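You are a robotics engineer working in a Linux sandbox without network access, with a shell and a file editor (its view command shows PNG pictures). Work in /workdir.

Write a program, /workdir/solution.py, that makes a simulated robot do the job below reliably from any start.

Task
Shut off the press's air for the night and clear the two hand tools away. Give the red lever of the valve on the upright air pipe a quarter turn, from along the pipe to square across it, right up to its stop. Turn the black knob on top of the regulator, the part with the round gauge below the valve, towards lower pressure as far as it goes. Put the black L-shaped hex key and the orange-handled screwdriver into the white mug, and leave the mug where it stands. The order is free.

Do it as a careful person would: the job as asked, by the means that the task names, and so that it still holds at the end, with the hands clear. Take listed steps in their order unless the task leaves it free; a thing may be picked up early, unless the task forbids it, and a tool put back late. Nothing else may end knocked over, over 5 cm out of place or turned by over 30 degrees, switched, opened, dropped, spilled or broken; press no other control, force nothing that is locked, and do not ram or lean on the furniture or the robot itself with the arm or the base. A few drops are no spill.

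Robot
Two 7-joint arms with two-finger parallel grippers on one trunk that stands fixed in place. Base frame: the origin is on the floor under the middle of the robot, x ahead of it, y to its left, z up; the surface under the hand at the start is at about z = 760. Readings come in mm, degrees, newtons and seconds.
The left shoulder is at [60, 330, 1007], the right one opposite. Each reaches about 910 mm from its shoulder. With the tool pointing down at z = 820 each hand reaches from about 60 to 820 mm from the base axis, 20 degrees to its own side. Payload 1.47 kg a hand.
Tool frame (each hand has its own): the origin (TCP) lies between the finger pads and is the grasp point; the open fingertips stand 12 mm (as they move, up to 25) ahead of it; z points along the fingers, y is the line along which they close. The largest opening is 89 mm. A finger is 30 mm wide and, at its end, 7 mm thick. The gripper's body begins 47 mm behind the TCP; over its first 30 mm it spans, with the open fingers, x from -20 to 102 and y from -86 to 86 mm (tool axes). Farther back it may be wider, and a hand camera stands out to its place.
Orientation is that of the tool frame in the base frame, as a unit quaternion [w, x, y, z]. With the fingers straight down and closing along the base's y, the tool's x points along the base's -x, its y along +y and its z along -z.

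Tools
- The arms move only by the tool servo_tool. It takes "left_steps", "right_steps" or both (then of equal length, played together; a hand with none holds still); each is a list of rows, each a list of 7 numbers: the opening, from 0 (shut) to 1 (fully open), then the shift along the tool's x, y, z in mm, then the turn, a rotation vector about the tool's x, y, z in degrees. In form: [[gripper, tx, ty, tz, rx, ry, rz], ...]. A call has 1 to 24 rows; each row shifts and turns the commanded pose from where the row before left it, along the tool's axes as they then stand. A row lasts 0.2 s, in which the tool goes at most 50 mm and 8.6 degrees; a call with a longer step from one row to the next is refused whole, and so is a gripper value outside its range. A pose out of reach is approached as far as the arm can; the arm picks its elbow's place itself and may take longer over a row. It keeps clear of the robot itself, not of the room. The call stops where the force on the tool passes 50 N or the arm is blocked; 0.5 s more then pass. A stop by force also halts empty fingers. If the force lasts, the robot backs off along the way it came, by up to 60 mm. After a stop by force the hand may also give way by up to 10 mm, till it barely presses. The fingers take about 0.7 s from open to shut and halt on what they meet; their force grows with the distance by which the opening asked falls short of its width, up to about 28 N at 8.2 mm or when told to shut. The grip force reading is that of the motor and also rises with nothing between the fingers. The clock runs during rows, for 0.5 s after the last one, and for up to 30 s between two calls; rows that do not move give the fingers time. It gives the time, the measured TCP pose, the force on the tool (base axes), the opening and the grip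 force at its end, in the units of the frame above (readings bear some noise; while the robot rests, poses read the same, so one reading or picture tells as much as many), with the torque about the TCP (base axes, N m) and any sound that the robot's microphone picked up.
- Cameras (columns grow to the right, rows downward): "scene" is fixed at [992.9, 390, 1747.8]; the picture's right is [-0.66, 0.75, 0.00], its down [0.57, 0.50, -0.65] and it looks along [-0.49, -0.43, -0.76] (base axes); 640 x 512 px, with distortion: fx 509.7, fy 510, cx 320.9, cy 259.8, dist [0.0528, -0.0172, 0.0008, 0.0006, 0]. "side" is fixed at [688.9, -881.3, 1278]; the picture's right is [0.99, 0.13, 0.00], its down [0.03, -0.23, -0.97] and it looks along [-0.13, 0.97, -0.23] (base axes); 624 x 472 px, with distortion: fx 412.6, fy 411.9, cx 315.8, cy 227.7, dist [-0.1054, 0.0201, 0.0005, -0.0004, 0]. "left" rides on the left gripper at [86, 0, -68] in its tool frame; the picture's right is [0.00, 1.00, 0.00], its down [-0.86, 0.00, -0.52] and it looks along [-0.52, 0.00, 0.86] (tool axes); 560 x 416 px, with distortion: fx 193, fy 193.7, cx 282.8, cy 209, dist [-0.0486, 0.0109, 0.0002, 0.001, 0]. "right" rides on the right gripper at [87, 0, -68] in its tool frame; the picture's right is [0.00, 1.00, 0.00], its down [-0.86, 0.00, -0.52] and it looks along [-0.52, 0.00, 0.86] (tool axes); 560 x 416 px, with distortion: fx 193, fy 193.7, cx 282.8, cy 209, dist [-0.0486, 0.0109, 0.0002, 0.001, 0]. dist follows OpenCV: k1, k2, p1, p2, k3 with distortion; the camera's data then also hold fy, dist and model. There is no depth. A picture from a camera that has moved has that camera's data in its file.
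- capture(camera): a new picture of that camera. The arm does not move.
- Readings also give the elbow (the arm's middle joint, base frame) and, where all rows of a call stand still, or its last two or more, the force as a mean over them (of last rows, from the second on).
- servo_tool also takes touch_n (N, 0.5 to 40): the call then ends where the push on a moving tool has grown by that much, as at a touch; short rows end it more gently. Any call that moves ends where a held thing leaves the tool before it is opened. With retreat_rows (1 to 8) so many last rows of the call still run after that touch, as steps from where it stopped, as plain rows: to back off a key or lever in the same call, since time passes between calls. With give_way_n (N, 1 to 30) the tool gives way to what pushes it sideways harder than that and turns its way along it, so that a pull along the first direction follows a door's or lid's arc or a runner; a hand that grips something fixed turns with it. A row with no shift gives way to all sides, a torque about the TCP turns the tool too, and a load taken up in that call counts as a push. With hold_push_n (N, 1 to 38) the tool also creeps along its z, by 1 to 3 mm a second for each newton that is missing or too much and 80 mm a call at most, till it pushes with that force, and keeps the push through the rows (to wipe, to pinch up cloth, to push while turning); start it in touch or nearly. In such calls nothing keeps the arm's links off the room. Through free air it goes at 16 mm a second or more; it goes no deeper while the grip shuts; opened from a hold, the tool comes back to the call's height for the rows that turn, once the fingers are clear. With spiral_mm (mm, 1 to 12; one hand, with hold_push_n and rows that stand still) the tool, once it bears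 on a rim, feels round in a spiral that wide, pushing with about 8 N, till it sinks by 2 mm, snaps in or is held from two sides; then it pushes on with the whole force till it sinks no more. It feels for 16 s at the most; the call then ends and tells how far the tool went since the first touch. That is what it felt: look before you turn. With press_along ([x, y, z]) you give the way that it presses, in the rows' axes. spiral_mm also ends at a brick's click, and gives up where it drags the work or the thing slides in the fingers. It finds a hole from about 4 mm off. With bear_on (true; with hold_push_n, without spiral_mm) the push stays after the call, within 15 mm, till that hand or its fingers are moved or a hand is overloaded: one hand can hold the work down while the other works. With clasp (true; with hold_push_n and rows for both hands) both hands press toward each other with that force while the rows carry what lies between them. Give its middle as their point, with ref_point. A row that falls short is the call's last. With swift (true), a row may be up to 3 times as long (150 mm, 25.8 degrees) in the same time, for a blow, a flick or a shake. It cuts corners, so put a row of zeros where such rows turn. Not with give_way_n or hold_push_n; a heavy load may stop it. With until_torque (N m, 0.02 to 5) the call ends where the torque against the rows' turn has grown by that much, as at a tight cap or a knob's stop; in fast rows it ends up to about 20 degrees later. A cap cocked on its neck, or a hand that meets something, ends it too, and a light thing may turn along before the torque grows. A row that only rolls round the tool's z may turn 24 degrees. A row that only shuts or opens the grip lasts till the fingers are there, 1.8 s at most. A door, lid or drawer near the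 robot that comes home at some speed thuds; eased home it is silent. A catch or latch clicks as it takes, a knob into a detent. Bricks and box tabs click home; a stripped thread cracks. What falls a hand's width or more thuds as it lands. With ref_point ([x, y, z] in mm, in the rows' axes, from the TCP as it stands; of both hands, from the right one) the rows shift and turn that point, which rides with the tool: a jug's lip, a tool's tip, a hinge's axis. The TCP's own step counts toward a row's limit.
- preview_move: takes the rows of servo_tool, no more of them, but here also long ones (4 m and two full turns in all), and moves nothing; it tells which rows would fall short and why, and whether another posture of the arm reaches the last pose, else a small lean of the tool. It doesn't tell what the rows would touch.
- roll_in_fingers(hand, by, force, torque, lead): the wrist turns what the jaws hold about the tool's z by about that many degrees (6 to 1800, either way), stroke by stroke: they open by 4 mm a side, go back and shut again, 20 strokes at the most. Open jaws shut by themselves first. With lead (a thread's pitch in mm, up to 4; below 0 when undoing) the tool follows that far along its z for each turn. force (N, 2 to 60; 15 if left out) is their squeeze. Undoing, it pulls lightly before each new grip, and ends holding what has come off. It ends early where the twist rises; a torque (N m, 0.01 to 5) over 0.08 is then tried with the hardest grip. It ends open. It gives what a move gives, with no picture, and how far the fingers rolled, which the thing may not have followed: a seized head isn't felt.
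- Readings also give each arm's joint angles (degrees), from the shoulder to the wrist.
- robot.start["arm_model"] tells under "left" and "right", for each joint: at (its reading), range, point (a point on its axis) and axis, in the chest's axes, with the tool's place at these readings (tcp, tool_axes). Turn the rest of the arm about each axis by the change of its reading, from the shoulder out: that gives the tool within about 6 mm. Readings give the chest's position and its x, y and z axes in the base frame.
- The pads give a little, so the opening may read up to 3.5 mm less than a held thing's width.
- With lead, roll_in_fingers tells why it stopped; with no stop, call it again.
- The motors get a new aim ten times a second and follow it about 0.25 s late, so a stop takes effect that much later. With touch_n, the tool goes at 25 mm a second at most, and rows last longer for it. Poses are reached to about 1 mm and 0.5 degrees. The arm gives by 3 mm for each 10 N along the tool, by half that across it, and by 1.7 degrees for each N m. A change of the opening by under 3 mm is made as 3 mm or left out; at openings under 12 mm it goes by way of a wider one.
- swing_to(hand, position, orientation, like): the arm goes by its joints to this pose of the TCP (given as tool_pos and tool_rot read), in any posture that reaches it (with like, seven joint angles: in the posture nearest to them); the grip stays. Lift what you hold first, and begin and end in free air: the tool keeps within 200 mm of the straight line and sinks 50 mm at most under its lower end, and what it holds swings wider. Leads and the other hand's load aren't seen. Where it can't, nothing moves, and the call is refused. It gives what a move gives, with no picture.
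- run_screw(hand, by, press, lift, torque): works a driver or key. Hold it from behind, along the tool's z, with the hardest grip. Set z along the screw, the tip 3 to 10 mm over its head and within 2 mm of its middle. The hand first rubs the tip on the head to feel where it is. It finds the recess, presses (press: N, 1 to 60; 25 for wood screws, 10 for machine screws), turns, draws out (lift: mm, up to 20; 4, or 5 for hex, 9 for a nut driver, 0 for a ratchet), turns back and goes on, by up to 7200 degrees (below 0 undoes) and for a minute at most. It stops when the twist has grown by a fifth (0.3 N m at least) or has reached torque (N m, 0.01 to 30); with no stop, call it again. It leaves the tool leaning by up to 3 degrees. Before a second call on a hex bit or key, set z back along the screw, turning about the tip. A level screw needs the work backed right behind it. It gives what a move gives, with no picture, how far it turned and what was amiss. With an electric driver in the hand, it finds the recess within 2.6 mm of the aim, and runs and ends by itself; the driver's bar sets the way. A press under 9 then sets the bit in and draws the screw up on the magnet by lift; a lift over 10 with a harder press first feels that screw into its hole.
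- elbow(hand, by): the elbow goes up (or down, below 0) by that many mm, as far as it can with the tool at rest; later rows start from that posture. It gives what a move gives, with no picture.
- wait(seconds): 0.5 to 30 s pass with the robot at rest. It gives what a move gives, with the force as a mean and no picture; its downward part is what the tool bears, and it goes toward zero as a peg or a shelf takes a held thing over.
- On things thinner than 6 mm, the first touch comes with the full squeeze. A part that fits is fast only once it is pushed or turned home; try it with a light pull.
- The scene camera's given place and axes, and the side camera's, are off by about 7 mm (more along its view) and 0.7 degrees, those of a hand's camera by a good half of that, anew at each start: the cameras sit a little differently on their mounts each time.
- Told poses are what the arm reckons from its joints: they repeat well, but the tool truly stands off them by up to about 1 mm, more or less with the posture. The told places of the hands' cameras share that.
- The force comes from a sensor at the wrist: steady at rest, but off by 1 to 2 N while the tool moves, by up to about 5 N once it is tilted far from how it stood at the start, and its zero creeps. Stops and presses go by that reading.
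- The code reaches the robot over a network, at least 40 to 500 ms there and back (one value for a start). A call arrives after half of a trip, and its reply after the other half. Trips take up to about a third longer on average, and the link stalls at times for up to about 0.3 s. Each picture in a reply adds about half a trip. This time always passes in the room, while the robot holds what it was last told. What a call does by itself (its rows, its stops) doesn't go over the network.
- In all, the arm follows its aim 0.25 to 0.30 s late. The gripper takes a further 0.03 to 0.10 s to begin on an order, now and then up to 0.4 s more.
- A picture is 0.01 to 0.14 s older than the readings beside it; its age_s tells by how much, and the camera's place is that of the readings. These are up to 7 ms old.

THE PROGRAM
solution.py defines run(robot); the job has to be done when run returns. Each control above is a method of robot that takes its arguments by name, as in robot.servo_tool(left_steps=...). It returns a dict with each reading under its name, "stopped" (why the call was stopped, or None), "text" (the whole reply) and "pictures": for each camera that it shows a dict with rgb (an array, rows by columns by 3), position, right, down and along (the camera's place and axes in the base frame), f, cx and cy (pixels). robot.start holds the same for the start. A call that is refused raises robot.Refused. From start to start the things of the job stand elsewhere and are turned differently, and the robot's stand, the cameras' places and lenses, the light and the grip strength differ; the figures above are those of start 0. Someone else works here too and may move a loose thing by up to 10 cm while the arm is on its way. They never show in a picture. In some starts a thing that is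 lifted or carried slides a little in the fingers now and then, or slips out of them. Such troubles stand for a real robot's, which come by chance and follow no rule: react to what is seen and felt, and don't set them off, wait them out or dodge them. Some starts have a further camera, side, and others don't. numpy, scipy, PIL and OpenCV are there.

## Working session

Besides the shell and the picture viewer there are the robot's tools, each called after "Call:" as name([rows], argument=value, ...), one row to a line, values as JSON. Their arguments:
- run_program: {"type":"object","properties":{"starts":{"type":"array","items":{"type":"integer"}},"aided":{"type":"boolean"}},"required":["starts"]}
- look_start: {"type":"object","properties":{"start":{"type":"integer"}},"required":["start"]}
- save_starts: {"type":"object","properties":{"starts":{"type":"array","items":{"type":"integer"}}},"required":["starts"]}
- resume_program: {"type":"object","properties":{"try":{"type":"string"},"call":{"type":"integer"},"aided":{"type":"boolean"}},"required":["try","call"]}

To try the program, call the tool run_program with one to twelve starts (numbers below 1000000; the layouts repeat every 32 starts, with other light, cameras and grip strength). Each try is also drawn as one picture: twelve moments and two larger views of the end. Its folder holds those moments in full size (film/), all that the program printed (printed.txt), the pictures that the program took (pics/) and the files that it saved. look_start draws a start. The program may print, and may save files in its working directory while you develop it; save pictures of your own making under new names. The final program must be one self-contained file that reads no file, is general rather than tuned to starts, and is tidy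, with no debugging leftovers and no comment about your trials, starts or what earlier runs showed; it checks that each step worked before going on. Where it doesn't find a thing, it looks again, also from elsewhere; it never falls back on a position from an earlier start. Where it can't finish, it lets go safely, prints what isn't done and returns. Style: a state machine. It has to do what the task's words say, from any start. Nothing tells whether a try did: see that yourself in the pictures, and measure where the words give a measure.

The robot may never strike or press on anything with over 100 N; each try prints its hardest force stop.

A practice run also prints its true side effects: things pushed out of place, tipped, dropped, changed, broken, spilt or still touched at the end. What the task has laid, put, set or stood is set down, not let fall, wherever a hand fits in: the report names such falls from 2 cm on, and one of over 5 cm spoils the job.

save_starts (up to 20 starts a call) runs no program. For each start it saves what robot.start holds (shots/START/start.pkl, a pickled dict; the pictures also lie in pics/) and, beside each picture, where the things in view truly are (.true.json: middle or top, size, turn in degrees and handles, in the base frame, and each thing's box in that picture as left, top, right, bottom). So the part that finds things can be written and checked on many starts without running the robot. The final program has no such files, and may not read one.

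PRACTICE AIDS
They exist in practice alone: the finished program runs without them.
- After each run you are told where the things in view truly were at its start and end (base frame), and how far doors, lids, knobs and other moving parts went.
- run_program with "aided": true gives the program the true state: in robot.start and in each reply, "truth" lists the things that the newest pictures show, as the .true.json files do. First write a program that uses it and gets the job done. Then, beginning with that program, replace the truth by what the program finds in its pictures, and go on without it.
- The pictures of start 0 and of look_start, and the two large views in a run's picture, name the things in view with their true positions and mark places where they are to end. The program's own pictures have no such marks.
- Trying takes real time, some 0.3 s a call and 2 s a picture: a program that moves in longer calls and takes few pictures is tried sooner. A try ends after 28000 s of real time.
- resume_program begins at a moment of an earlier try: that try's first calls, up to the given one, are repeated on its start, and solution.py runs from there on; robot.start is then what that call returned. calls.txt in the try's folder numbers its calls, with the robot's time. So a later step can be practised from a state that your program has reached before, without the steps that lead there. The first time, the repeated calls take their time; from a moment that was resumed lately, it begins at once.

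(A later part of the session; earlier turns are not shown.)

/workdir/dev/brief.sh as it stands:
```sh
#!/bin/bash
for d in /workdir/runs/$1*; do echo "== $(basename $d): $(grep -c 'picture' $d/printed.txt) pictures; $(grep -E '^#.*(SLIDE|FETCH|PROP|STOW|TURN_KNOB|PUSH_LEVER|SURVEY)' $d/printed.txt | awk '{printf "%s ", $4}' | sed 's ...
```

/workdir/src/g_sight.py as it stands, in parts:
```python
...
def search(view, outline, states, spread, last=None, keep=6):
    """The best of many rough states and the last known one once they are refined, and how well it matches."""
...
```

```bash
cd /workdir && dev/brief.sh 045; for d in runs/045*; do grep -E "^(Done|Not done)" $d/printed.txt; done | sort | uniq -c
```

```text
== 045_start1045: 20 pictures; ? K V f p ST ST 
== 045_start1047: 19 pictures; ? K V p ST f ST 
== 045_start1059: 16 pictures; ? K V p ST ST 
== 045_start1069: 16 pictures; ? K V p ST ST 
== 045_start1074: 20 pictures; ? K V f p ST ST 
== 045_start1077: 19 pictures; ? K V f p ST ST 
== 045_start1079: 31 pictures; ? K V p ST f ST ? ST ? ST ? ST ? ST 
Setback in 'stow': the screwdriver met something on its way into the mug.
== 045_start1080: 18 pictures; ? K V p ST ST ? ST 
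Setback in 'stow': the screwdriver slipped out of the fingers.
== 045_start1082: 23 pictures; ? K V f p ? p ? p ST ST 
Setback in 'prop': the hex key slipped out of the fingers.
== 045_start1084: 21 pictures; ? K K V f p ST ST 
Setback in 'turn_knob': the gauge still shows pressure.
== 045_start1087: 32 pictures; ? K V p ? p ST ? f ? ST ST ? ST ? ST ? ST 
Setback in 'prop': the hex key slipped out of the fingers.
Setback in 'stow': the hex key slipped out of the fingers.
Setback in 'approach': the hex key is not where it was.
Setback in 'stow': the screwdriver slipped out of the fingers.
== 045_start1111: 28 pictures; ? K V p ST ? f f p ST ST ? ST 
Setback in 'stow': the hex key slipped out of the fingers.
Setback in 'stow': the screwdriver slipped out of the fingers.
     12 Done.
```

```bash
cd /workdir && grep -B12 "Setback in 'stow': the screwdriver met" runs/045_start1079/printed.txt | grep -v "picture\|bared" | cut -c1-190; echo ....; grep -A14 -m1 "TURN_KNOB" runs/045_start1084/printed.txt | cut -c1-190;  grep -B8 -m1 "TURN_KNOB" runs/045_start1084/printed.txt | cut -c1-190; echo ...; grep -B6 "Setback in 'stow': the screwdriver slipped" runs/045_start1087/printed.txt | cut -c1-170
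```

```text
     #166 t=322 r n1 [575.0, -124.3, 786.6] F [0.2, -0.2, -0.4] w 43.9   
     #167 t=323 r n1 [574.9, -124.6, 786.6] F [0.0, -0.2, -0.4] w 27.3   
     #168 t=325 r n6 [574.6, -125.1, 906.0] F [0.1, 0.1, -1.4] w 27.3   
        true cross screwdriver [572.0, -127.0, 895.0] -151.0 0
     #169 t=331 r n24 [392.6, 14.4, 971.3] F [0.7, -1.1, -2.4] w 27.3   
        true cross screwdriver [389.0, 25.0, 972.0] 138.0 80
     #170 t=332 r n2 [378.2, 25.4, 976.1] F [0.5, -0.8, -2.7] w 27.3   
        true cross screwdriver [375.0, 36.0, 978.0] 102.0 85
     #172 t=335 r n3 [379.3, 19.1, 931.9] F [1.0, -1.2, -1.9] w 27.3  stopped in row 2 (right hand): the force on the tool changed by as much as  
        true cross screwdriver [377.0, 30.0, 933.0] 102.0 85
Setback in 'stow': the screwdriver met something on its way into the mug.
--
     #191 t=381 r n1 [572.8, -126.5, 786.2] F [0.4, 0.3, -0.3] w 43.7   
     #192 t=382 r n1 [572.9, -126.5, 786.5] F [0.2, 0.4, -0.4] w 27.3   
     #193 t=384 r n6 [572.6, -126.5, 907.0] F [0.1, 0.3, -1.2] w 27.3   
        true cross screwdriver [570.0, -128.0, 896.0] -152.0 0
     #194 t=389 r n24 [393.4, 13.5, 971.4] F [1.0, -1.2, -2.7] w 27.3   
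        true cross screwdriver [389.0, 24.0, 972.0] 135.0 80
     #195 t=390 r n2 [378.2, 25.2, 976.5] F [1.0, -0.9, -2.8] w 27.3   
        true cross screwdriver [375.0, 36.0, 978.0] 97.0 85
     #197 t=394 r n3 [379.7, 18.8, 931.5] F [0.9, -1.2, -1.4] w 27.3  stopped in row 2 (right hand): the force on the tool changed by as much as  
        true cross screwdriver [377.0, 29.0, 933.0] 97.0 85
Setback in 'stow': the screwdriver met something on its way into the mug.
--
     #214 t=439 r n1 [567.1, -127.9, 866.8] F [0.5, 0.0, -0.3] w 43.9   
     #215 t=441 r n3 [571.2, -127.5, 823.0] F [0.3, 0.4, -0.2] w 43.9   
     #216 t=443 r n1 [571.7, -127.2, 787.0] F [0.5, 0.4, 0.0] w 43.7   
     #217 t=444 r n1 [571.7, -127.4, 787.0] F [0.5, -0.4, 0.2] w 27.3   
     #218 t=447 r n6 [571.3, -126.6, 905.8] F [0.3, 0.1, -1.2] w 27.3   
        true cross screwdriver [568.0, -128.0, 894.0] -152.0 0
     #219 t=452 r n24 [376.6, 20.1, 976.6] F [1.1, -0.9, -1.9] w 27.3   
        true cross screwdriver [370.0, 30.0, 978.0] 115.0 85
     #221 t=455 r n3 [379.7, 13.8, 932.0] F [1.2, -0.4, -0.7] w 27.3  stopped in row 2 (right hand): the force on the tool changed by as much as  
        true cross screwdriver [373.0, 24.0, 934.0] 115.0 85
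Setback in 'stow': the screwdriver met something on its way into the mug.
--
     #240 t=503 r n1 [573.0, -127.3, 786.7] F [0.6, 0.2, -0.4] w 43.9   
     #241 t=504 r n1 [572.8, -127.2, 786.6] F [0.4, 0.1, -0.2] w 27.3   
     #242 t=506 r n6 [573.1, -126.8, 906.6] F [0.3, 0.9, -1.1] w 27.3   
        true cross screwdriver [570.0, -128.0, 895.0] -152.0 0
     #243 t=511 r n24 [393.0, 13.5, 971.7] F [1.6, -1.1, -2.4] w 27.3   
        true cross screwdriver [389.0, 24.0, 972.0] 137.0 80
     #244 t=512 r n2 [377.6, 25.3, 976.8] F [0.7, -0.7, -2.4] w 27.3   
        true cross screwdriver [375.0, 36.0, 978.0] 101.0 85
     #246 t=516 r n3 [378.4, 18.3, 931.8] F [1.2, -1.1, -1.5] w 27.3  stopped in row 2 (right hand): the force on the tool changed by as much as  
        true cross screwdriver [376.0, 29.0, 934.0] 101.0 85
Setback in 'stow': the screwdriver met something on its way into the mug.
....
#51 t=76 cpu=8 TURN_KNOB knob turn_knob None left n4 cost 4.6
     #56 t=86 l n13 [888.5, 105.0, 979.9] F [0.0, -2.4, 2.5] w 32.4 ([-0.06, 0.11, 0.06], 0.3) stopped in row 5 (left hand): the torque grew by the amount asked; the comm 
     #61 t=93 l n13 [889.0, 104.9, 980.8] F [-1.0, -2.5, 2.9] w 33.1 ([0.22, 0.72, 0.21], 0.3) stopped in row 5 (left hand): the torque grew by the amount asked; the comm 
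   picture 07 left
   camera_offset [[0.4, -3.82, 1.38]]
   fitting [899.9 200.5   0.1  -0. ] err [-0.1  0.5  0.1  0. ]
   fitting [899.8 200.3   0.1  -0. ] err [-0.2  0.3  0.1  0. ]
   find_pointer [21.97]
Setback in 'turn_knob': the gauge still shows pressure.
#67 t=99 cpu=9 RECOVER 
#67 t=99 cpu=9 CHOOSE 
#67 t=99 cpu=10 APPROACH knob turn_knob None left n4 cost 5.0
   picture 08 left
   fitting [900.  200.4   0.   -0. ] err [-0.   0.4  0.   0. ]
   fitting [900.  200.1   0.   -0. ] err [-0.   0.1  0.   0. ]
   noted hex key [792.9  76.4 -19.5  -0. ] err [-0.9 -0.2  0.5  0. ]
#45 t=67 cpu=7 CHOOSE 
#45 t=67 cpu=7 APPROACH knob turn_knob None left n4 cost 5.1
   picture 06 left
   camera_offset [[0.27, -3.96, 1.41]]
   fitting [900.6 200.5   0.   -0. ] err [0.6 0.5 0.  0. ]
   fitting [899.8 200.9   0.   -0. ] err [-0.2  0.9  0.   0. ]
   find_pointer [-1.74]
#51 t=76 cpu=8 TURN_KNOB knob turn_knob None left n4 cost 4.6
...
     #202 t=372 r n1 [513.1, -41.1, 866.7] F [0.5, -0.3, 0.3] w 43.6   
     #203 t=374 r n3 [512.3, -40.8, 822.9] F [0.7, -0.3, 0.4] w 43.6   
     #204 t=376 r n1 [511.9, -41.2, 786.2] F [0.4, -0.3, 0.2] w 43.6   
     #205 t=377 r n1 [512.4, -41.3, 786.6] F [0.1, -0.7, 0.5] w 27.2   
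     #206 t=378 r n6 [512.0, -40.7, 888.2] F [0.4, -0.4, 0.1] w 0.0  stopped in row 6 (right hand): the held thing left the tool; the commanded  
        true cross screwdriver [516.0, -50.0, 775.0] -99.0 0
Setback in 'stow': the screwdriver slipped out of the fingers.
--
     #220 t=411 r n1 [518.8, -44.6, 866.3] F [0.4, -0.7, 0.0] w 43.6   
     #221 t=412 r n3 [514.5, -45.4, 822.8] F [0.2, -0.6, 0.5] w 43.6   
     #222 t=414 r n1 [514.5, -45.7, 786.3] F [0.2, -0.7, 0.2] w 43.6   
     #223 t=415 r n1 [514.8, -46.0, 786.3] F [0.1, -0.9, 0.5] w 27.2   
     #224 t=417 r n6 [514.9, -45.9, 882.1] F [0.4, -0.5, 0.4] w 0.0  stopped in row 5 (right hand): the held thing left the tool; the commanded  
        true cross screwdriver [518.0, -55.0, 775.0] -101.0 0
Setback in 'stow': the screwdriver slipped out of the fingers.
--
     #238 t=447 r n1 [521.0, -48.3, 866.7] F [0.3, -0.6, -0.1] w 43.6   
     #239 t=448 r n3 [516.5, -49.8, 822.2] F [0.0, -0.5, 0.2] w 43.6   
     #240 t=450 r n1 [516.9, -50.0, 786.4] F [0.3, -0.4, 0.1] w 43.6   
     #241 t=451 r n1 [517.2, -50.2, 786.7] F [0.8, -0.5, 0.2] w 27.2   
     #242 t=453 r n6 [516.4, -50.6, 867.4] F [-0.1, -1.0, -0.1] w 0.0  stopped in row 5 (right hand): the held thing left the tool; the commanded  
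        true cross screwdriver [518.0, -59.0, 775.0] -104.0 0
Setback in 'stow': the screwdriver slipped out of the fingers.
```

```bash
cd /workdir && grep -E "noted mug|streak|STOW|true mug|true hex" runs/045_start1079/printed.txt | cut -c1-150 | tail -32; grep -A16 "STOW" runs/045_start1079/printed.txt | tail -18 | cut -c1-170
```

```text
        true hex key [661.0, 161.0, 762.0] -117.0 0
        true mug [381.0, 12.0, 807.0] -153.0 0
   noted mug [ 395.    20.8 -150.    -0. ] err [-2.4  0.4  3.   0. ]
   noted mug [ 394.6   19.7 -153.    -0. ] err [-2.9 -0.7 -0.   0. ]
   streak_in_mug [196, 0.07000000029802322]
        true hex key [658.0, 19.0, 763.0] -178.0 0
        true hex key [646.0, -89.0, 781.0] 134.0 14
        true hex key [679.0, -123.0, 772.0] 134.0 11
#129 t=233 cpu=23 STOW hex key stow hex key right n6 cost 5.5
        true hex key [679.0, -121.0, 891.0] 132.0 10
        true hex key [401.0, 8.0, 924.0] 129.0 76
        true hex key [401.0, 8.0, 825.0] 129.0 76
        true hex key [406.0, 10.0, 815.0] 149.0 84
   noted mug [ 394.6   19.9 -153.    -0. ] err [-2.9 -0.5 -0.   0. ]
   streak_in_mug [340, 0.6700000166893005]
#163 t=314 cpu=47 STOW screwdriver stow screwdriver right n6 cost 6.0
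   noted mug [ 394.6   20.  -153.    -0. ] err [-2.8 -0.4 -0.   0. ]
   streak_in_mug [338, 0.6800000071525574]
#188 t=373 cpu=57 STOW screwdriver stow screwdriver right n6 cost 6.0
   noted mug [ 394.5   19.9 -153.    -0. ] err [-3.  -0.5 -0.   0. ]
   streak_in_mug [340, 0.6800000071525574]
#213 t=435 cpu=69 STOW screwdriver stow screwdriver right n6 cost 6.2
   noted mug [ 394.4   19.8 -153.    -0. ] err [-3.1 -0.6 -0.   0. ]
   streak_in_mug [338, 0.6899999976158142]
#237 t=495 cpu=80 STOW screwdriver stow screwdriver right n6 cost 6.5
   noted mug [ 397.   20. -153.   -0.] err [-0.5 -0.4 -0.   0. ]
   streak_in_mug [338, 0.6899999976158142]
#258 t=548 cpu=91 STOW screwdriver stow screwdriver right n6 cost 6.2
        true hex key [408.0, 2.0, 813.0] 127.0 78
   noted mug [ 394.1   19.8 -153.    -0. ] err [-3.2 -0.9 -1.   0. ]
--
#258 t=548 cpu=91 STOW screwdriver stow screwdriver right n6 cost 6.2
     #259 t=552 r n1 [575.2, -126.4, 866.5] F [0.5, 0.3, -0.4] w 43.7   
     #260 t=553 r n3 [574.0, -126.7, 822.5] F [0.8, 0.5, -0.1] w 43.7   
     #261 t=555 r n1 [573.8, -126.8, 786.1] F [0.6, 0.2, -0.1] w 43.7   
     #262 t=557 r n1 [573.7, -127.3, 786.4] F [0.7, -0.4, -0.1] w 27.3   
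     #263 t=558 r n6 [573.4, -126.4, 906.8] F [0.8, 0.3, -1.5] w 27.3   
        true cross screwdriver [570.0, -128.0, 896.0] -152.0 0
     #264 t=564 r n24 [378.9, 19.3, 976.3] F [1.7, -1.0, -1.8] w 27.3   
        true cross screwdriver [373.0, 29.0, 978.0] 117.0 85
   picture 30 scene
   bared_bench [0.0]
     #266 t=569 r n3 [386.6, 6.1, 879.2] F [2.1, 0.3, -1.4] w 27.3   
        true cross screwdriver [380.0, 16.0, 881.0] 119.0 85
     #267 t=570 r n1 [386.8, 6.2, 879.1] F [1.9, -0.7, -1.1] w 42.4   
        true hex key [408.0, 2.0, 813.0] 127.0 78
        true cross screwdriver [385.0, 40.0, 867.0] 102.0 78
     #268 t=572 r n5 [429.0, -67.1, 886.0] F [0.8, -0.7, -1.1] w 42.1   
```

```bash
cd /workdir && awk '/TURN_KNOB/{n++} n==2' runs/045_start1084/printed.txt | head -16 | cut -c1-150; python - <<'EOF'
import glob,re,numpy as np
rows=[]
for f in sorted(glob.glob('/workdir/runs/0[34]*/printed.txt')):
    T=[];S=[]
    for l in open(f):
        m=re.search(r' n(\d+) .*\(\[(.*?)\], ([\d.]+)\) (stopped in row (\d+))?',l)
        if m: 
            tz=float(m.group(2).split(',')[2]); T.append(f"{m.group(5)}/{m.group(1)}" if m.group(4) else f'{tz:.2f}')
    if T and '/04' in f: print(f.split('/')[3][4:],' '.join(T))
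EOF
```

```text
#69 t=102 cpu=10 TURN_KNOB knob turn_knob None left n4 cost 4.9
     #74 t=112 l n13 [889.2, 103.0, 980.5] F [-1.1, -3.4, 2.9] w 32.4 ([0.21, 0.78, 0.02], 0.4) stopped in row 9 (left hand): the torque grew by the a
     #79 t=121 l n13 [889.5, 102.2, 981.5] F [-0.3, 0.9, 3.4] w 32.4 ([-0.25, 0.3, 0.06], 0.4) stopped in row 10 (left hand): the torque grew by the a
     #84 t=131 l n13 [889.2, 102.3, 980.8] F [0.1, -1.1, 2.9] w 32.4 ([-0.11, 0.24, 0.0], 0.4) stopped in row 10 (left hand): the torque grew by the a
     #89 t=141 l n13 [889.7, 102.5, 980.8] F [-0.8, -1.4, 3.0] w 32.4 ([-0.3, 0.31, 0.05], 0.4) stopped in row 10 (left hand): the torque grew by the 
     #94 t=153 l n13 [890.0, 101.7, 981.1] F [0.3, -0.2, 3.1] w 32.4 ([-0.06, 0.34, -0.22], 0.4) stopped in row 12 (left hand): the torque grew by the
     #99 t=161 l n13 [890.6, 103.5, 981.7] F [1.7, -1.9, 2.6] w 32.4 ([0.28, 0.11, -0.18], 0.4) stopped in row 8 (left hand): the torque grew by the a
     #105 t=169 l n13 [890.5, 105.2, 979.6] F [0.8, -0.7, 3.4] w 33.1 ([0.08, 0.12, 0.3], 0.4) stopped in row 3 (left hand): the torque grew by the am
     #110 t=179 l n13 [889.2, 103.3, 979.5] F [-0.5, -1.0, 2.8] w 32.4 ([0.35, 0.62, -0.07], 0.4) stopped in row 9 (left hand): the torque grew by the
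     #116 t=187 l n13 [890.8, 103.7, 980.8] F [1.9, 0.5, 3.4] w 32.4 ([0.01, 0.12, -0.12], 0.4) stopped in row 9 (left hand): the torque grew by the a
     #122 t=196 l n13 [889.6, 105.8, 980.6] F [-0.1, -4.2, 3.1] w 33.1 ([0.1, 0.24, 0.29], 0.4) stopped in row 3 (left hand): the torque grew by the a
     #127 t=203 l n13 [889.6, 105.6, 981.4] F [0.2, -1.0, 4.0] w 33.1 ([0.02, 0.58, 0.25], 0.4) stopped in row 3 (left hand): the torque grew by the a
   picture 09 left
   fitting [900.1 200.1   0.   -0. ] err [0.1 0.1 0.  0. ]
   find_pointer [133.39]
#133 t=209 cpu=10 CHOOSE 
start1027 0.09 0.13 0.19 0.18 0.11 6/13 7/13
start1028 -0.30 -0.29 -0.29 18/18 2/18 2/18
start1034 -0.10 0.04 -0.03 -0.16 -0.03 8/13 2/13 3/13
start1035 -0.03 -0.01 -0.02 18/18 3/18 2/18
start1036 -0.02 0.06 7/18 10/18 15/18 2/18 2/18
start1037 -0.37 -0.48 -0.30 15/18 2/18 9/18 2/18 2/18
start1038 10/13 0.28 0.29 0.19 11/13 10/13 2/13 2/13
start1039 -0.09 -0.13 -0.04 13/13 0.07 4/13 2/13
start1040 -0.07 0.23 -0.05 18/18 2/18 2/18
start1041 0.04 -0.03 0.07 18/18 2/18 2/18
start1042 0.14 0.15 5/8 3/8 0.26 0.22 0.37 0.16 0.20 8/8 2/8 3/8
start1049 -0.18 -0.12 -0.21 -0.17 0.07 10/13 2/13 2/13
start1043 -0.14 -0.28 -0.37 -0.39 -0.36 9/13 2/13 2/13
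start1044 -0.33 -0.41 -0.47 -0.43 -0.48 6/13 2/13
start1045 -0.19 -0.16 -0.14 -0.13 -0.17 6/13 2/13
start1046 -0.02 -0.15 0.07 -0.13 -0.13 9/13 3/13 2/13
start1047 -0.29 -0.20 -0.37 -0.11 -0.20 6/13 2/13
start1048 -0.18 -0.13 0.00 0.08 -0.14 7/13 2/13 2/13
start1050 -0.08 -0.01 0.01 -0.08 -0.07 7/13 2/13
start1051 -0.37 -0.32 -0.32 15/18 3/18 2/18
start1052 -0.35 -0.39 -0.28 -0.30 -0.43 6/13 2/13 2/13
start1053 -0.13 0.02 -0.17 -0.16 -0.27 5/13 2/13
start1054 -0.12 0.00 -0.02 -0.14 -0.23 10/13 2/13 2/13
start1055 -0.19 -0.17 -0.12 17/18 2/18 2/18
start1045 -0.07 -0.20 0.04 -0.16 0.04 7/13 7/13
start1047 -0.32 -0.34 -0.40 -0.33 -0.35 6/13 2/13
start1059 -0.23 -0.23 -0.33 -0.35 -0.35 8/13 2/13 2/13
start1069 13/13 -0.09 -0.09 -0.16 -0.12 4/13 2/13
start1074 7/8 7/8 7/8 8/8 6/8 -0.12 7/8 8/8 8/8 2/8 2/8
start1077 -0.21 12/13 12/13 11/13 -0.24 9/13 2/13 2/13
start1079 -0.03 -0.10 0.05 18/18 3/18 2/18
start1080 -0.03 0.09 0.16 0.00 0.03 7/13 2/13 2/13
start1082 0.00 0.09 -0.11 -0.09 0.02 8/13 2/13 2/13
start1084 5/13 5/13 9/13 10/13 10/13 10/13 12/13 8/13 3/13 9/13 9/13 3/13 3/13
start1087 -0.24 0.03 -0.27 -0.13 -0.24 5/13 2/13
start1111 16/18 18/18 12/18 13/18 9/18 3/18 2/18
```

```bash
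cd /workdir; ls; wc -l src/*.py; cat mk.sh; cat src/j_job.py
```

```text
__pycache__
aided
dev
exp
mk.sh
old
pics
runs
shots
solution.py
src
start0
sub.py
tab.py
v
  102 src/a_head.py
  127 src/b_arm.py
  152 src/c_world.py
  218 src/d_plan.py
  255 src/e_ways.py
  135 src/f_body.py
  203 src/g_sight.py
  133 src/h_find.py
  178 src/i_eyes.py
  336 src/j_job.py
 1839 total
#!/bin/bash
cd /workdir
if [ "$1" = dev ]; then cat src/*.py aided/z_log.py > solution.py; else cat src/*.py > solution.py; fi
python -m py_compile solution.py && wc -l solution.py


# ---------------------------------------------------------------- the job

@dataclass
class Step:
    """A planned piece of work."""
    state: object                # the state that carries it out
    work: object                 # makes the work for a hand from what is known
    part: HandTool = None        # what is taken, and how
    route: Route = None


@dataclass
class Retreat:
    """How a hand that is at work gets away if that work fails."""
    hand: str
    opening: float
    way_back: tuple = ()         # the poses by which what it holds is set down again


class Job:
    """The state machine: each state is a method that gives the next state, or None at the end."""
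    GOALS = {"knob": "the knob is not at its stop", "valve": "the valve's lever is not at its stop",
             KEY.name: "the hex key is not in the mug", DRIVER.name: "the screwdriver is not in the mug"}
    TRIES = {"knob": 4, "valve": 5, KEY.name: 24, DRIVER.name: 14}
    MOST_SETBACKS = 40

    def __init__(self, robot):
        self.world = World()
        self.planner = Planner(robot.start, self.world)
        self.body = Body(robot, self.planner)
        self.eyes = Eyes(robot, self.body, self.world)
        self.turned = set()
        self.tries, self.setbacks, self.fetched = Counter(), Counter(), Counter()
        self.goal = self.step = self.retreat = None
        self.bad_prop = False

    def run(self):
        state = self.locate
        while state:
            try:
                state = state()
            except Setback as setback:
                print(f"Setback in '{state.__name__}': {setback}.")
                self.setbacks[self.goal] += 1
                state = self.recover

    def open_goals(self):
        return [goal for goal in self.GOALS if goal not in self.turned and goal not in self.world.in_mug]

    # ------------------------------------------------------------ states that look and decide

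    def locate(self):
        return self.survey if self.eyes.locate_fitting() else self.finish

    def survey(self):
        self.eyes.survey()
        return self.choose

    def choose(self):
        """Plan the next step of the first goal that is open and has tries left.

        The knob comes first, while the gauge still follows it, and the key needs the screwdriver as a prop.
        """
        self.goal = next((goal for goal in self.open_goals() if self.tries[goal] < self.TRIES[goal]), None)
        if self.goal is None:
            return self.finish
        self.tries[self.goal] += 1
        self.planner.whim = np.clip(0.5 * self.setbacks[self.goal] - 0.5, 0, 1.5)
        for step in self.steps(self.goal):
            step.route = step.route or self.body.best_route(step.work)
            if step.route:
                self.step = step
                return self.approach
        self.tries[self.goal] += self.TRIES[self.goal] // 5
        return self.survey

    def steps(self, goal):
        """The steps that lead towards a goal, best first."""
        world = self.world
        if goal == "knob":
            yield Step(self.turn_knob, lambda hand: knob_work(world.fitting))
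        elif goal == "valve":
            yield Step(self.push_lever, lambda hand: lever_work(world.fitting, world.lever))
        elif world.mug is None or goal not in world.on_bench:
            return
        elif goal == DRIVER.name:
            yield self.stowing(DRIVER)
            yield from self.fetching(DRIVER)
        elif slope(world.on_bench[goal]) >= PROPPED:
            yield self.stowing(RAISED_KEY)
            yield from self.fetching(KEY, DRIVER)
        elif DRIVER.name in world.on_bench:
            if self.bad_prop:
                yield from self.fetching(DRIVER)
            within_reach = self.body.best_route(pinch_work(world.on_bench[goal]))
            if within_reach:
                yield from self.propping()
            if self.fetched.total() > 6:
                yield self.stowing(KEY)
            yield from self.fetching(DRIVER, KEY) if within_reach else self.fetching(KEY, DRIVER)
            yield self.stowing(KEY)
        elif DRIVER.name in world.in_mug or self.tries[goal] > 8:
            yield self.stowing(KEY)
            yield from self.fetching(KEY)

    def stowing(self, part):
        return Step(self.stow, lambda hand: pick_work(part, self.world.on_bench[part.name], self.world), part)

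    def fetching(self, *tools):
        """Ways to bring a tool to a handier place; the one that has been fetched least often comes first."""
        for tool, lift in itertools.product(sorted(tools, key=lambda tool: self.fetched[tool.name]), (1, 45)):
            if tool.name in self.world.on_bench:
                yield Step(self.fetch, lambda hand, tool=tool, lift=lift: fetch_work(
                    tool, self.world, self.planner.arms[hand].shoulder, lift), KEY if tool is KEY else SHAFT)

    def propping(self):
        """Ways to lean the key on the screwdriver's shaft so that the fingers can then reach round it."""
        world = self.world
        for lift in (1, 24):
            steps = [Step(self.prop, lambda hand, which=which, lift=lift: prop_work(world, which, lift), KEY)
                     for which in LEANINGS]
            for step in steps:
                step.route = self.body.best_route(step.work)
            for step in sorted((step for step in steps if step.route), key=lambda step: step.route.cost):
                flat, world.on_bench[KEY.name] = world.on_bench[KEY.name], step.route.option.detail
                can_follow = self.body.best_route(self.stowing(RAISED_KEY).work)
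                world.on_bench[KEY.name] = flat
                if can_follow:
                    yield step

    def approach(self):
        """Stand off, look at the work from there, and plan it afresh."""
        step, world = self.step, self.world
        hand = step.route.hand
        self.body.begin(step.route, WIDEST)
        if self.goal == "knob":
            self.eyes.see_regulator(hand)
        elif self.goal == "valve":
            angle = self.eyes.see_lever(hand)
            if angle is None:
                raise Setback("the lever can't be made out")
            world.lever = float(np.clip(angle, 0, 88))
        else:
            before = load_of(step.part, world.on_bench[step.part.name])
            if not self.see_tools(hand, step.part.name):
                raise Setback(f"the {step.part.name} is not where it was")
            if np.abs(load_of(step.part, world.on_bench[step.part.name]) - before).max() > 10:
                return self.choose
        step.route = self.body.route_from_here(hand, step.work(hand))
        return step.state if step.route else self.choose

    def see_tools(self, hand, needed):
        """Look at the tools on the bench from where the hand is; tells whether the needed one was found."""
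        view = self.eyes.view(hand)
        return needed in [name for name in (DRIVER.name, KEY.name)
                          if name in self.world.on_bench and self.eyes.confirm(name, view)]

    # ------------------------------------------------------------ states that work

    def turn_knob(self):
        """Turn the knob anticlockwise, stroke by stroke, to its stop; then read the gauge.

        A stroke may also bind on its way, and a weak grip may slip at the stop. So the stop is sure when two fresh
        grips running meet it at once, or when the fingers have gone much farther than the knob can.
        """
        body, hand, option = self.body, self.step.route.hand, self.step.route.option
        (stand_off, first, middle, last), (stroke, ahead) = option.poses, option.detail
        self.reach_in(hand, KNOB_OPENING, stand_off, first, 45)
        up, rows = Z @ first[1], int(np.ceil(stroke / 3))
        torque = 0.3 + 0.1 * min(self.setbacks["knob"], 2)
        met = total = 0
        while met < 2 and total < 1.3 * KNOB_TRAVEL:
            if abs(body.grip(hand, 0) - 2 * KNOB_RADIUS) > 5:
                raise Setback("the fingers did not close on the knob")
            before, body.aim[hand] = body.pose(hand)[1], last
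            stopped = body.servo(hand, [(0, 0, 0, *(up * stroke / rows))] * rows,
                                 ref_point=[0, 0, ahead], until_torque=torque)
            went = np.degrees(rotvec(body.pose(hand)[1] @ before.T)[2])
            total, met = total + max(went, 3), met + 1 if stopped and went < 15 else 0
            if stopped:
                body.servo(hand, [(0, 0, 0, *(up * 3))] * 2, ref_point=[0, 0, ahead])
                body.aim[hand] = body.pose(hand)
            body.grip(hand, KNOB_OPENING)
            body.go(hand, *([middle, first] if went > stroke / 2 else [first]))
        self.leave(hand, stand_off)
        needle = self.eyes.see_regulator(hand)
        if needle is not None and abs(wrap(needle - NEEDLE_AT_ZERO)) > 8:
            raise Setback("the gauge still shows pressure")
        if (needle is None or total < 30) and not self.setbacks["knob"]:
            raise Setback("the knob's stop is in doubt")
        self.turned.add("knob")
        return self.choose

    def push_lever(self):
        """Push the lever round with the shut fingers till it goes no farther; then look at it."""
        body, world, hand, option = self.body, self.world, self.step.route.hand, self.step.route.option
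        push = option.detail
        self.reach_in(hand, 0, *option.poses[:2], 25)
        lag = np.zeros(3)
        for _ in range(30):
            before = world.lever
            goal = before + (12 if 8 < before < 76 else 5.5)
            R = lever_pose(world.fitting, goal)[1]
            stopped = body.follow(hand, [shifted(push.pose(goal)[0], R @ lag)], 25)
            world.lever = push.angle(body.pose(hand)[0])
            lag = (body.aim[hand][0] - body.pose(hand)[0]) @ R
            if stopped or world.lever > 100 or (world.lever > 80 and world.lever - before < 1.5):
                break
        eased = shifted(body.pose(hand), -7 * R[:, 1])
        self.leave(hand, eased, backed(eased, 90))
        angle = self.eyes.see_lever(hand)
        if angle is None or angle < 87:
            raise Setback("the lever is not seen square across the pipe")
        world.lever = 90.0
        self.turned.add("valve")
        return self.choose

    def fetch(self):
        """Bring a tool to a handier place. If that takes the key off the shaft, the screwdriver lies badly."""
        part = self.step.part
        self.fetched[part.name] += 1
        self.bad_prop = part is KEY and (self.bad_prop or slope(self.world.on_bench[KEY.name]) >= PROPPED)
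        return self.choose if self.slide() else self.survey

    def prop(self):
        """Lay the key's long arm on the screwdriver's shaft, and look whether it lies there."""
        if not self.slide():
            return self.survey
        if slope(self.world.on_bench[KEY.name]) < PROPPED:
            raise Setback("the hex key does not lie on the shaft")
        return self.choose

    def stow(self):
        """Take a tool, stand it in the mug, and look whether it is there."""
        body, hand, part = self.body, self.step.route.hand, self.step.part
        stand_off, grip, lifted, over, inside, away = self.step.route.option.poses
        self.take(hand, part, stand_off, grip)
        self.carry(hand, [lifted], 20)
        self.retreat.way_back = (lifted, shifted(grip, 25 * Z), grip)
        self.carry(hand, [over], 25)
        if self.eyes.mug_has_moved():
            raise Setback("the mug is not where it was")
        self.retreat.way_back = (over, *self.retreat.way_back)
        body.follow(hand, [inside], touch_n=3)
        if body.width(hand) > 2 and np.linalg.norm(body.pose(hand)[0] - inside[0]) > 20:
            raise Setback(f"the {part.name} met something on its way into the mug")
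        self.retreat.way_back = ()
        body.grip(hand, part.release)
        self.leave(hand, away, pace=20)
        self.world.in_mug[part.name] = (np.zeros(3), (MUG_RIM - MUG_FLOOR) * Z)
        if not self.eyes.look_into_mug() or part.name not in self.world.in_mug:
            raise Setback(f"the {part.name} is not seen in the mug")
        del self.world.on_bench[part.name]
        return self.choose

    def recover(self):
        """Set down what is held, let go and back off."""
        body, retreat, self.retreat = self.body, self.retreat, None
        if retreat:
            hand = retreat.hand
            if retreat.way_back and body.width(hand) > 2:
                body.follow(hand, retreat.way_back[:-1], 20) or body.follow(hand, retreat.way_back[-1:], touch_n=4)
            body.grip(hand, retreat.opening)
            body.follow(hand, [backed(body.pose(hand), 80)], 20)
        if self.setbacks.total() >= self.MOST_SETBACKS:
            return self.finish
        if self.world.fitting is None:
            return self.locate
        return self.choose if self.goal in ("knob", "valve") else self.survey

    def finish(self):
        for hand in HANDS:
            try:
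                self.body.park(hand)
            except Setback as setback:
                print(f"The {hand} arm stays where it is: {setback}.")
        left = [self.GOALS[goal] for goal in self.open_goals()]
        print(f"Not done: {'; '.join(left)}." if left else "Done.")

    # ------------------------------------------------------------ moves that the states share

    def reach_in(self, hand, opening, stand_off, goal, feel):
        """Go in to the goal, feeling the way over the last part."""
        self.body.grip(hand, opening)
        self.retreat = Retreat(hand, opening)
        self.body.go(hand, stand_off, backed(goal, feel))
        self.body.follow(hand, [goal], touch_n=5)
        if np.linalg.norm(self.body.pose(hand)[0] - goal[0]) > 6:
            raise Setback("the fingers met something on their way in")

    def take(self, hand, part, stand_off, grip):
        """Close the fingers on a tool; round a thin one they first feel for the bench.

        They bear on it to get low enough round the flat key, and by as much as the lower one rises in closing.
        """
        body = self.body
        if part.tip_clearance:
            self.reach_in(hand, part.opening, stand_off, grip, 36)
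        else:
            self.reach_in(hand, part.opening, stand_off, shifted(grip, 4 * Z), 32)
            body.follow(hand, [shifted(grip, -4 * Z)], 3, touch_n=4)
            press = 4.5 if part is KEY else part.opening / 2 * abs(grip[1][2, 1])
            body.follow(hand, [shifted(body.aim[hand], -press * Z)], 4)
        if not 0.7 * part.thickness < body.grip(hand, 0) < 1.3 * part.thickness + 3:
            raise Setback(f"the fingers did not close on the {part.name}")

    def slide(self):
        """Pinch a tool, take it low over the bench and let it go; tells whether it is then seen there."""
        body, hand, part = self.body, self.step.route.hand, self.step.part
        stand_off, grip, *way, away = self.step.route.option.poses
        self.take(hand, part, stand_off, grip)
        rise = (body.pose(hand)[0] - grip[0]) * Z
        try:
            self.carry(hand, [shifted(pose, rise) for pose in way], 14)
        finally:
            self.eyes.last_states[part.name][:2] += (body.pose(hand)[0] - grip[0])[:2]
        body.grip(hand, part.release)
        self.leave(hand, away)
        return self.see_tools(hand, part.name)

    def carry(self, hand, poses, pace):
        stopped = self.body.follow(hand, poses, pace)
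        if self.body.width(hand) < 2:
            raise Setback(f"the {self.step.part.name} slipped out of the fingers")
        if stopped:
            raise Setback(f"the {self.step.part.name} was stopped on its way ({stopped})")

    def leave(self, hand, *poses, pace=36.0):
        self.body.go(hand, *poses, pace=pace)
        self.retreat = None


def run(robot):
    Job(robot).run()
```

```bash
cd /workdir; cat src/e_ways.py
```

```text
# ---------------------------------------------------------------- ways to do the work

SHUT_FINGERS = np.vstack([chain((x, 7 * side, tip_reach(0)), (x, 12 * side, tip_reach(0) - 36), 37)
                          for x in (-15, 15) for side in (-1, 1)])


@dataclass
class Push:
    """How the shut fingers lie against the lever's trailing side; they roll with it and bear on its far end."""
    fitting: tuple
    radius: float
    attitude: np.ndarray     # of the tool at the lever's stop

    def pose(self, angle, gap=0.0):
        """The tool's pose, and how far the fingers reach past the lever's front face."""
        lever = lever_pose(self.fitting, angle)
        R = self.attitude @ turn(Z, 86 - angle)
        edges = SHUT_FINGERS @ R.T @ lever[1]
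        x = 11 - edges[:, 0].max()
        beside = edges[np.abs(edges[:, 0] + x) <= SLEEVE_HALF[0] + 0.5]
        if not len(beside):
            beside = edges
        y = -SLEEVE_HALF[1] - gap - beside[:, 1].max()
        tips = edges[::37]
        reach = tips[tips[:, 1] > tips[:, 1].max() - 3, 0].max() + x + SLEEVE_HALF[0]
        return (out_of(lever, (x, y, self.radius - tips[:, 2].mean())), R), reach

    def angle(self, tcp):
        """How far the lever is turned when the fingers bear on it from there."""
        return min(np.arange(0, 105, 0.5), key=lambda angle: np.linalg.norm(self.pose(angle)[0][0] - tcp))


def lever_work(fitting, angle):
    """Stand off, go in beside the lever, push it round, ease off, come out."""
    options = []
    for yaw, pitch, radius, roll in itertools.product(range(-30, 31, 10), (-12, 0, 12), (90, 76), (0, 90, -90)):
        push = Push(fitting, radius, fitting[1] @ aimed(yaw, pitch) @ turn(Z, roll))
        arc, reaches = zip(*(push.pose(a) for a in np.linspace(angle, 96, 7)))
        if min(reaches) > 9:
            first, last = push.pose(angle, 8)[0], push.pose(90, 8)[0]
            poses = [backed(first, 90), first, *arc[1:], last, backed(last, 90)]
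            cost = (15 - min(reaches)) / 4 + (abs(yaw) + abs(pitch)) / 40 + (90 - radius) / 10 + (roll == 0)
            options.append(Option(poses, cost, detail=push))
    return Work(options, [Leg(0)] + [Leg(0, ("lever",), slack=2)] * 9, hardest=2)


KNOB_OPENING = 52.0


def knob_work(fitting):
    """Stand off, then go round the knob from the start of a stroke to its end."""
    centre = out_of(fitting, KNOB + 22.5 * Z)
    options = []
    for middle, stroke, pitch, ahead in itertools.product(range(-48, 49, 6), (54, 38, 24, 14), (12, 4, 20), (11, 16)):
        grips = [backed((centre, fitting[1] @ aimed(middle + part * stroke, pitch)), ahead) for part in (-0.5, 0, 0.5)]
        cost = 80 / stroke + abs(pitch - 12) / 16 + (ahead - 11) / 5
        options.append(Option([backed(grips[0], 80), *grips], cost, detail=(stroke, ahead)))
    return Work(options, [Leg(KNOB_OPENING)] + [Leg(KNOB_OPENING, ("knob",), slack=2)] * 3, hardest=2)


def pinch(tool, point, along, pitch, roll=0.0, camera_behind=True):
    """The pose for taking a lying bar: the fingers aim at the point and lean along the bar by pitch."""
    along = unit(along * (1, 1, 0))
    R = turn(along, roll) @ turn(np.cross(along, Z), pitch) @ axes(-Z, -along if camera_behind else along)
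    lowest = (np.vstack([tip_corners(tool.thickness), tip_corners(tool.opening)]) @ R.T)[:, 2].min()
    height = BENCH + tool.tip_clearance - lowest
    return point + R[:, 2] * (height - point[2]) / R[2, 2], R


def grips(tool, pose):
    """Grips by the end that stays on top in the mug, each with its cost."""
    along = pose[1][:, 0]
    if tool is KEY:
        return [(pinch(KEY, out_of(pose, (-42, 0, 0)), along, 0), 0)]
    if tool is RAISED_KEY:
        return [(pinch(tool, out_of(pose, (-38 + pitch / 8, 0, 0)), along, pitch, roll, behind),
                 abs(pitch) / 30 + abs(roll) / 15)
                for (pitch, behind), roll in itertools.product(
                    ((0, True), (12, True), (-12, True), (24, False), (34, False)), (0, 12, -12))]
    return [(pinch(DRIVER, out_of(pose, (3 + pitch / 8, 0, 0)), along, pitch, roll, behind),
             abs(pitch) / 12 + abs(roll) / 5)
            for (pitch, behind), roll in itertools.product(
                ((0, True), (10, True), (-10, True), (0, False), (12, False), (22, False)), (0, 6, -6))]


def stances(tool, world):
    """Ways for a tool to stand in the mug: its yaw and lean, its foot's place and a cost.

    The key leans on the far wall and leaves the near half free; the handle goes down where there is most room.
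    """
    floor = world.mug[0] + MUG_FLOOR * Z
    spots = np.array([(x, y, 0) for x in range(-18, 19, 2) for y in range(-18, 19, 2)])
    heights = chain((0, 0, 4), (0, 0, MUG_RIM - MUG_FLOOR), 8)
    for yaw, lean in itertools.product(range(0, 360, 20), (13, 19) if tool.name == KEY.name else (3, 9, 15)):
        if tool.name == KEY.name:
            yield yaw, lean, floor + (17 - lean) * heading(yaw) + 14 * Z, abs(lean - 13) / 12
            continue
        axis = spots[:, None] + heights + heights[:, 2:] * np.tan(np.radians(lean)) * heading(yaw)
        room = MUG_INNER - np.linalg.norm(axis[..., :2], axis=2).max(1)
        for foot, top in world.in_mug.values():
            room = np.minimum(room, heap(chain(foot, top, 20), 2.5)(axis).min(1) + 2)
        for gap in (4, 12):
            yield yaw, lean, floor + spots[room.argmax()] + gap * Z, max(0, 27 - room.max()) / 3 + gap / 12


def placings(tool, held, stands):
    """The poses over the mug, in it and drawn back for a tool held at this pose in the hand, with their cost."""
    foot = out_of(held, tool.foot)
    upright = axes(-held[1][:, 0], Z).T
    for yaw, lean, spot, cost in stands:
        tip = turn(Z, yaw) @ turn(Y, lean)
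        R = tip @ upright
        inside = (spot - R @ foot, R)
        way_in, way_out = (tip[:, 2], -R[:, 2]) if tool is DRIVER else (Z, unit(Z - R[:, 2]))
        yield [shifted(inside, (MUG_RIM + 24 - spot[2]) * way_in), inside, shifted(inside, 85 * way_out)], cost


def in_hand(grip, pose):
    return into(grip, pose[0]), grip[1].T @ pose[1]


def taking_legs(tool):
    on_bench = (tool.name, "bench") + (DRIVER.name,) * (tool is RAISED_KEY)
    return [Leg(tool.opening), Leg(tool.opening, on_bench, slack=2), Leg(tool.thickness, on_bench, True, 2)]


def pick_work(tool, pose, world):
    """Stand off, take the tool, lift it, and stand it in the mug."""
    options, stands = [], list(stances(tool, world))
    for grip, cost in grips(tool, pose):
        held = in_hand(grip, pose)
        taking = [backed(grip, 80), grip, shifted(grip, 120 * Z)]
        options += [Option(taking + poses, cost + more, load_of(tool, held))
                    for poses, more in placings(tool, held, stands)]
    placing = [Leg(tool.thickness, (tool.name,), True), Leg(tool.thickness, (tool.name,), True, 2),
               Leg(tool.release, (tool.name,), slack=1)]
    return Work(options, taking_legs(tool) + placing, hardest=1)


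def pinches(tool, pose, shoulder):
    """Grips that are good enough to slide a tool over the bench: the key anywhere, the screwdriver by its shaft."""
    if tool is KEY:
        part, spots = KEY, [((x, 0, 0), X) for x in (-32, -5, 21)] + [((45, 22, 0), Y)]
        twists = ((0, 0), (0, 20))
    else:
        part, spots = SHAFT, [((x, 0, 0), X) for x in (-30, -55, -75)]
        twists = ((0, 0), (12, 0), (22, 0), (0, 20), (12, 20), (12, 35), (22, 35))
    leans = {(pitch, side * roll, side * skew) for pitch, (roll, skew), side
             in itertools.product((0, 15, 28, 38, 48, 57), twists, (1, -1)) if pitch > 30 or not skew}
    for (spot, line), way, (pitch, roll, skew) in itertools.product(spots, (1, -1), sorted(leans)):
        along = turn(Z, skew) @ pose[1] @ line * way
        if not pitch or along @ (pose[0] - shoulder) > 0:
            ahead = (15 / np.cos(np.radians(pitch)) - 5) * (pitch > 0)
            yield (pinch(part, out_of(pose, spot) + ahead * along, along, pitch, roll, camera_behind=False),
                   pitch / 30 + (roll / 12) ** 2 + (skew / 20) ** 2)


def way_clear(tool, world):
    """The shortest slide that takes a tool well clear of the other one without pushing that."""
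    own = load_of(tool, world.on_bench[tool.name])
    for name, pose in world.on_bench.items():
        if name == tool.name:
            continue
        balls = load_of(TOOLS[name], pose)
        ways = heading(np.arange(0, 360, 15))[:, None] * np.arange(0, 120, 4)[:, None]
        gaps = (heap(balls[:, :3], balls[:, 3])(ways[:, :, None] + own[:, :3]) - own[:, 3]).min(2)
        gentle = np.minimum.accumulate(gaps, axis=1) >= min(gaps[0, 0], 5) - 1.5
        lengths = np.where(gentle & (gaps > 12), np.linalg.norm(ways, axis=2), np.inf)
        return ways[np.unravel_index(lengths.argmin(), lengths.shape)]
    return np.zeros(3)


def sliding_legs(tool):
    """The legs for standing off, taking, parting from the other tool and carrying."""
    off, taking, carrying = taking_legs(tool)
    return off, taking, replace(carrying, touches=("bench", *TOOLS)), carrying


def fetch_work(tool, world, shoulder, lift):
    """Stand off, pinch the tool where it can be reached, take it to a handier place at that lift, come away."""
    pose, options = world.on_bench[tool.name], []
    places, clear = list(handy_places(tool, world, shoulder)), way_clear(tool, world)
    for grip, cost in pinches(tool, pose, shoulder):
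        held = in_hand(grip, pose)
        for shift, more in places:
            there = shifted(grip, shift)
            poses = [backed(grip, 70), grip, shifted(grip, clear + Z), shifted(grip, clear + lift * Z),
                     shifted(there, lift * Z), there, shifted(backed(there, 50), 40 * Z)]
            options.append(Option(poses, cost + more, load_of(tool, held), shifted(pose, shift)))
    off, taking, parting, carrying = sliding_legs(KEY if tool is KEY else SHAFT)
    return Work(options, [off, taking, parting, carrying, carrying, carrying, taking], hardest=1)


def handy_places(tool, world, shoulder):
    """Shifts that bring a tool well inside the free part of the bench, each with its cost."""
    point = out_of(world.on_bench[tool.name], (20 if tool is KEY else -20) * X)
    others = [pose[0] for name, pose in world.on_bench.items() if name != tool.name]
    for distance, yaw in itertools.product((110, 180, 260), range(0, 360, 24)):
        place = point + distance * heading(yaw)
        x, y, _ = into(world.fitting, place)
        reach, to_mug = span(place, shoulder), span(place, world.mug[0])
        if -480 < x < -90 and -280 < y < 30 and reach < max(590, span(point, shoulder) - 30):
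            astray = max(0, to_mug - 330) + sum(max(0, span(place, there) - 200) for there in others)
            yield (distance * heading(yaw),
                   distance / 300 + max(0, reach - 520) / 40 + max(0, 220 - to_mug) / 30 + astray / 120)


LEANINGS = tuple(itertools.product((-42, -62), (90, -90, 75, -75, 105, -105)))


def leaning_key(driver, along, across, flipped):
    """The key with its short arm on the bench and its long arm on the screwdriver's shaft, there and at that angle."""
    yaw, rise = bearing(driver[1][:, 0]) + across, propped_slope(driver, KEY_PROP, along)
    middle = out_of(driver, along * X) + ((KEY_BEND - KEY_PROP) * np.cos(np.radians(rise)) - KEY_BEND) * heading(yaw)
    return tilted(lying(KEY, *middle[:2], yaw, flipped), rise)


def propping_grips(key):
    return [pinch(KEY, out_of(key, 21 * X), key[1][:, 0], 0, camera_behind=behind) for behind in (True, False)]


def pinch_work(key):
    """Stand off and pinch the key as for propping it."""
    return Work([Option([backed(grip, 70), grip]) for grip in propping_grips(key)], taking_legs(KEY)[:2], hardest=1)


def prop_work(world, which, lift):
    """Stand off, pinch the key, bring it before the shaft, raise its long arm, lay that on the shaft, come away."""
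    pose, options, clear = world.on_bench[KEY.name], [], way_clear(KEY, world)
    leaning = leaning_key(world.on_bench[DRIVER.name], *which, flipped=pose[1][2, 2] < 0)
    along = unit(leaning[1][:, 0] * (1, 1, 0))
    before = shifted(tilted(leaning, -slope(leaning)), (58 * along if lift < 20 else 0) + lift * Z)
    raised = shifted(tilted(leaning, 4), max(lift, 7) * Z)
    for grip in propping_grips(pose):
        hand = in_hand(pose, grip)
        keys = [shifted(pose, clear + Z), shifted(pose, clear + lift * Z), before,
                shifted(raised, 58 * along * (lift < 20)), raised, shifted(leaning, 2 * Z)]
        poses = [(out_of(key, hand[0]), key[1] @ hand[1]) for key in keys]
        options.append(Option([backed(grip, 70), grip, *poses, backed(poses[-1], 70)],
                              np.linalg.norm(pose[0] - leaning[0]) / 300, load_of(KEY, in_hand(grip, pose)), leaning))
    off, taking, laying, carrying = sliding_legs(KEY)
    return Work(options, [off, taking, laying, carrying, carrying, carrying, laying, laying,
                          replace(laying, width=KEY.release, loaded=False)], hardest=1)


def look_work(target, distances, downs, yaws):
    """Poses from which the hand's camera looks at the target; the first of each list is liked best."""
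    options = []
    for (i, distance), (j, down), yaw in itertools.product(enumerate(distances), enumerate(downs), yaws):
        R = aimed(yaw, down - CAMERA_TILT)
        camera = target - distance * aimed(yaw, down)[:, 2]
        options.append(Option([(camera - R @ CAMERA_AT, R)], (i + j) / 2 + abs(yaw - np.mean(yaws)) / 60))
    return Work(options, [Leg(WIDEST)])
```

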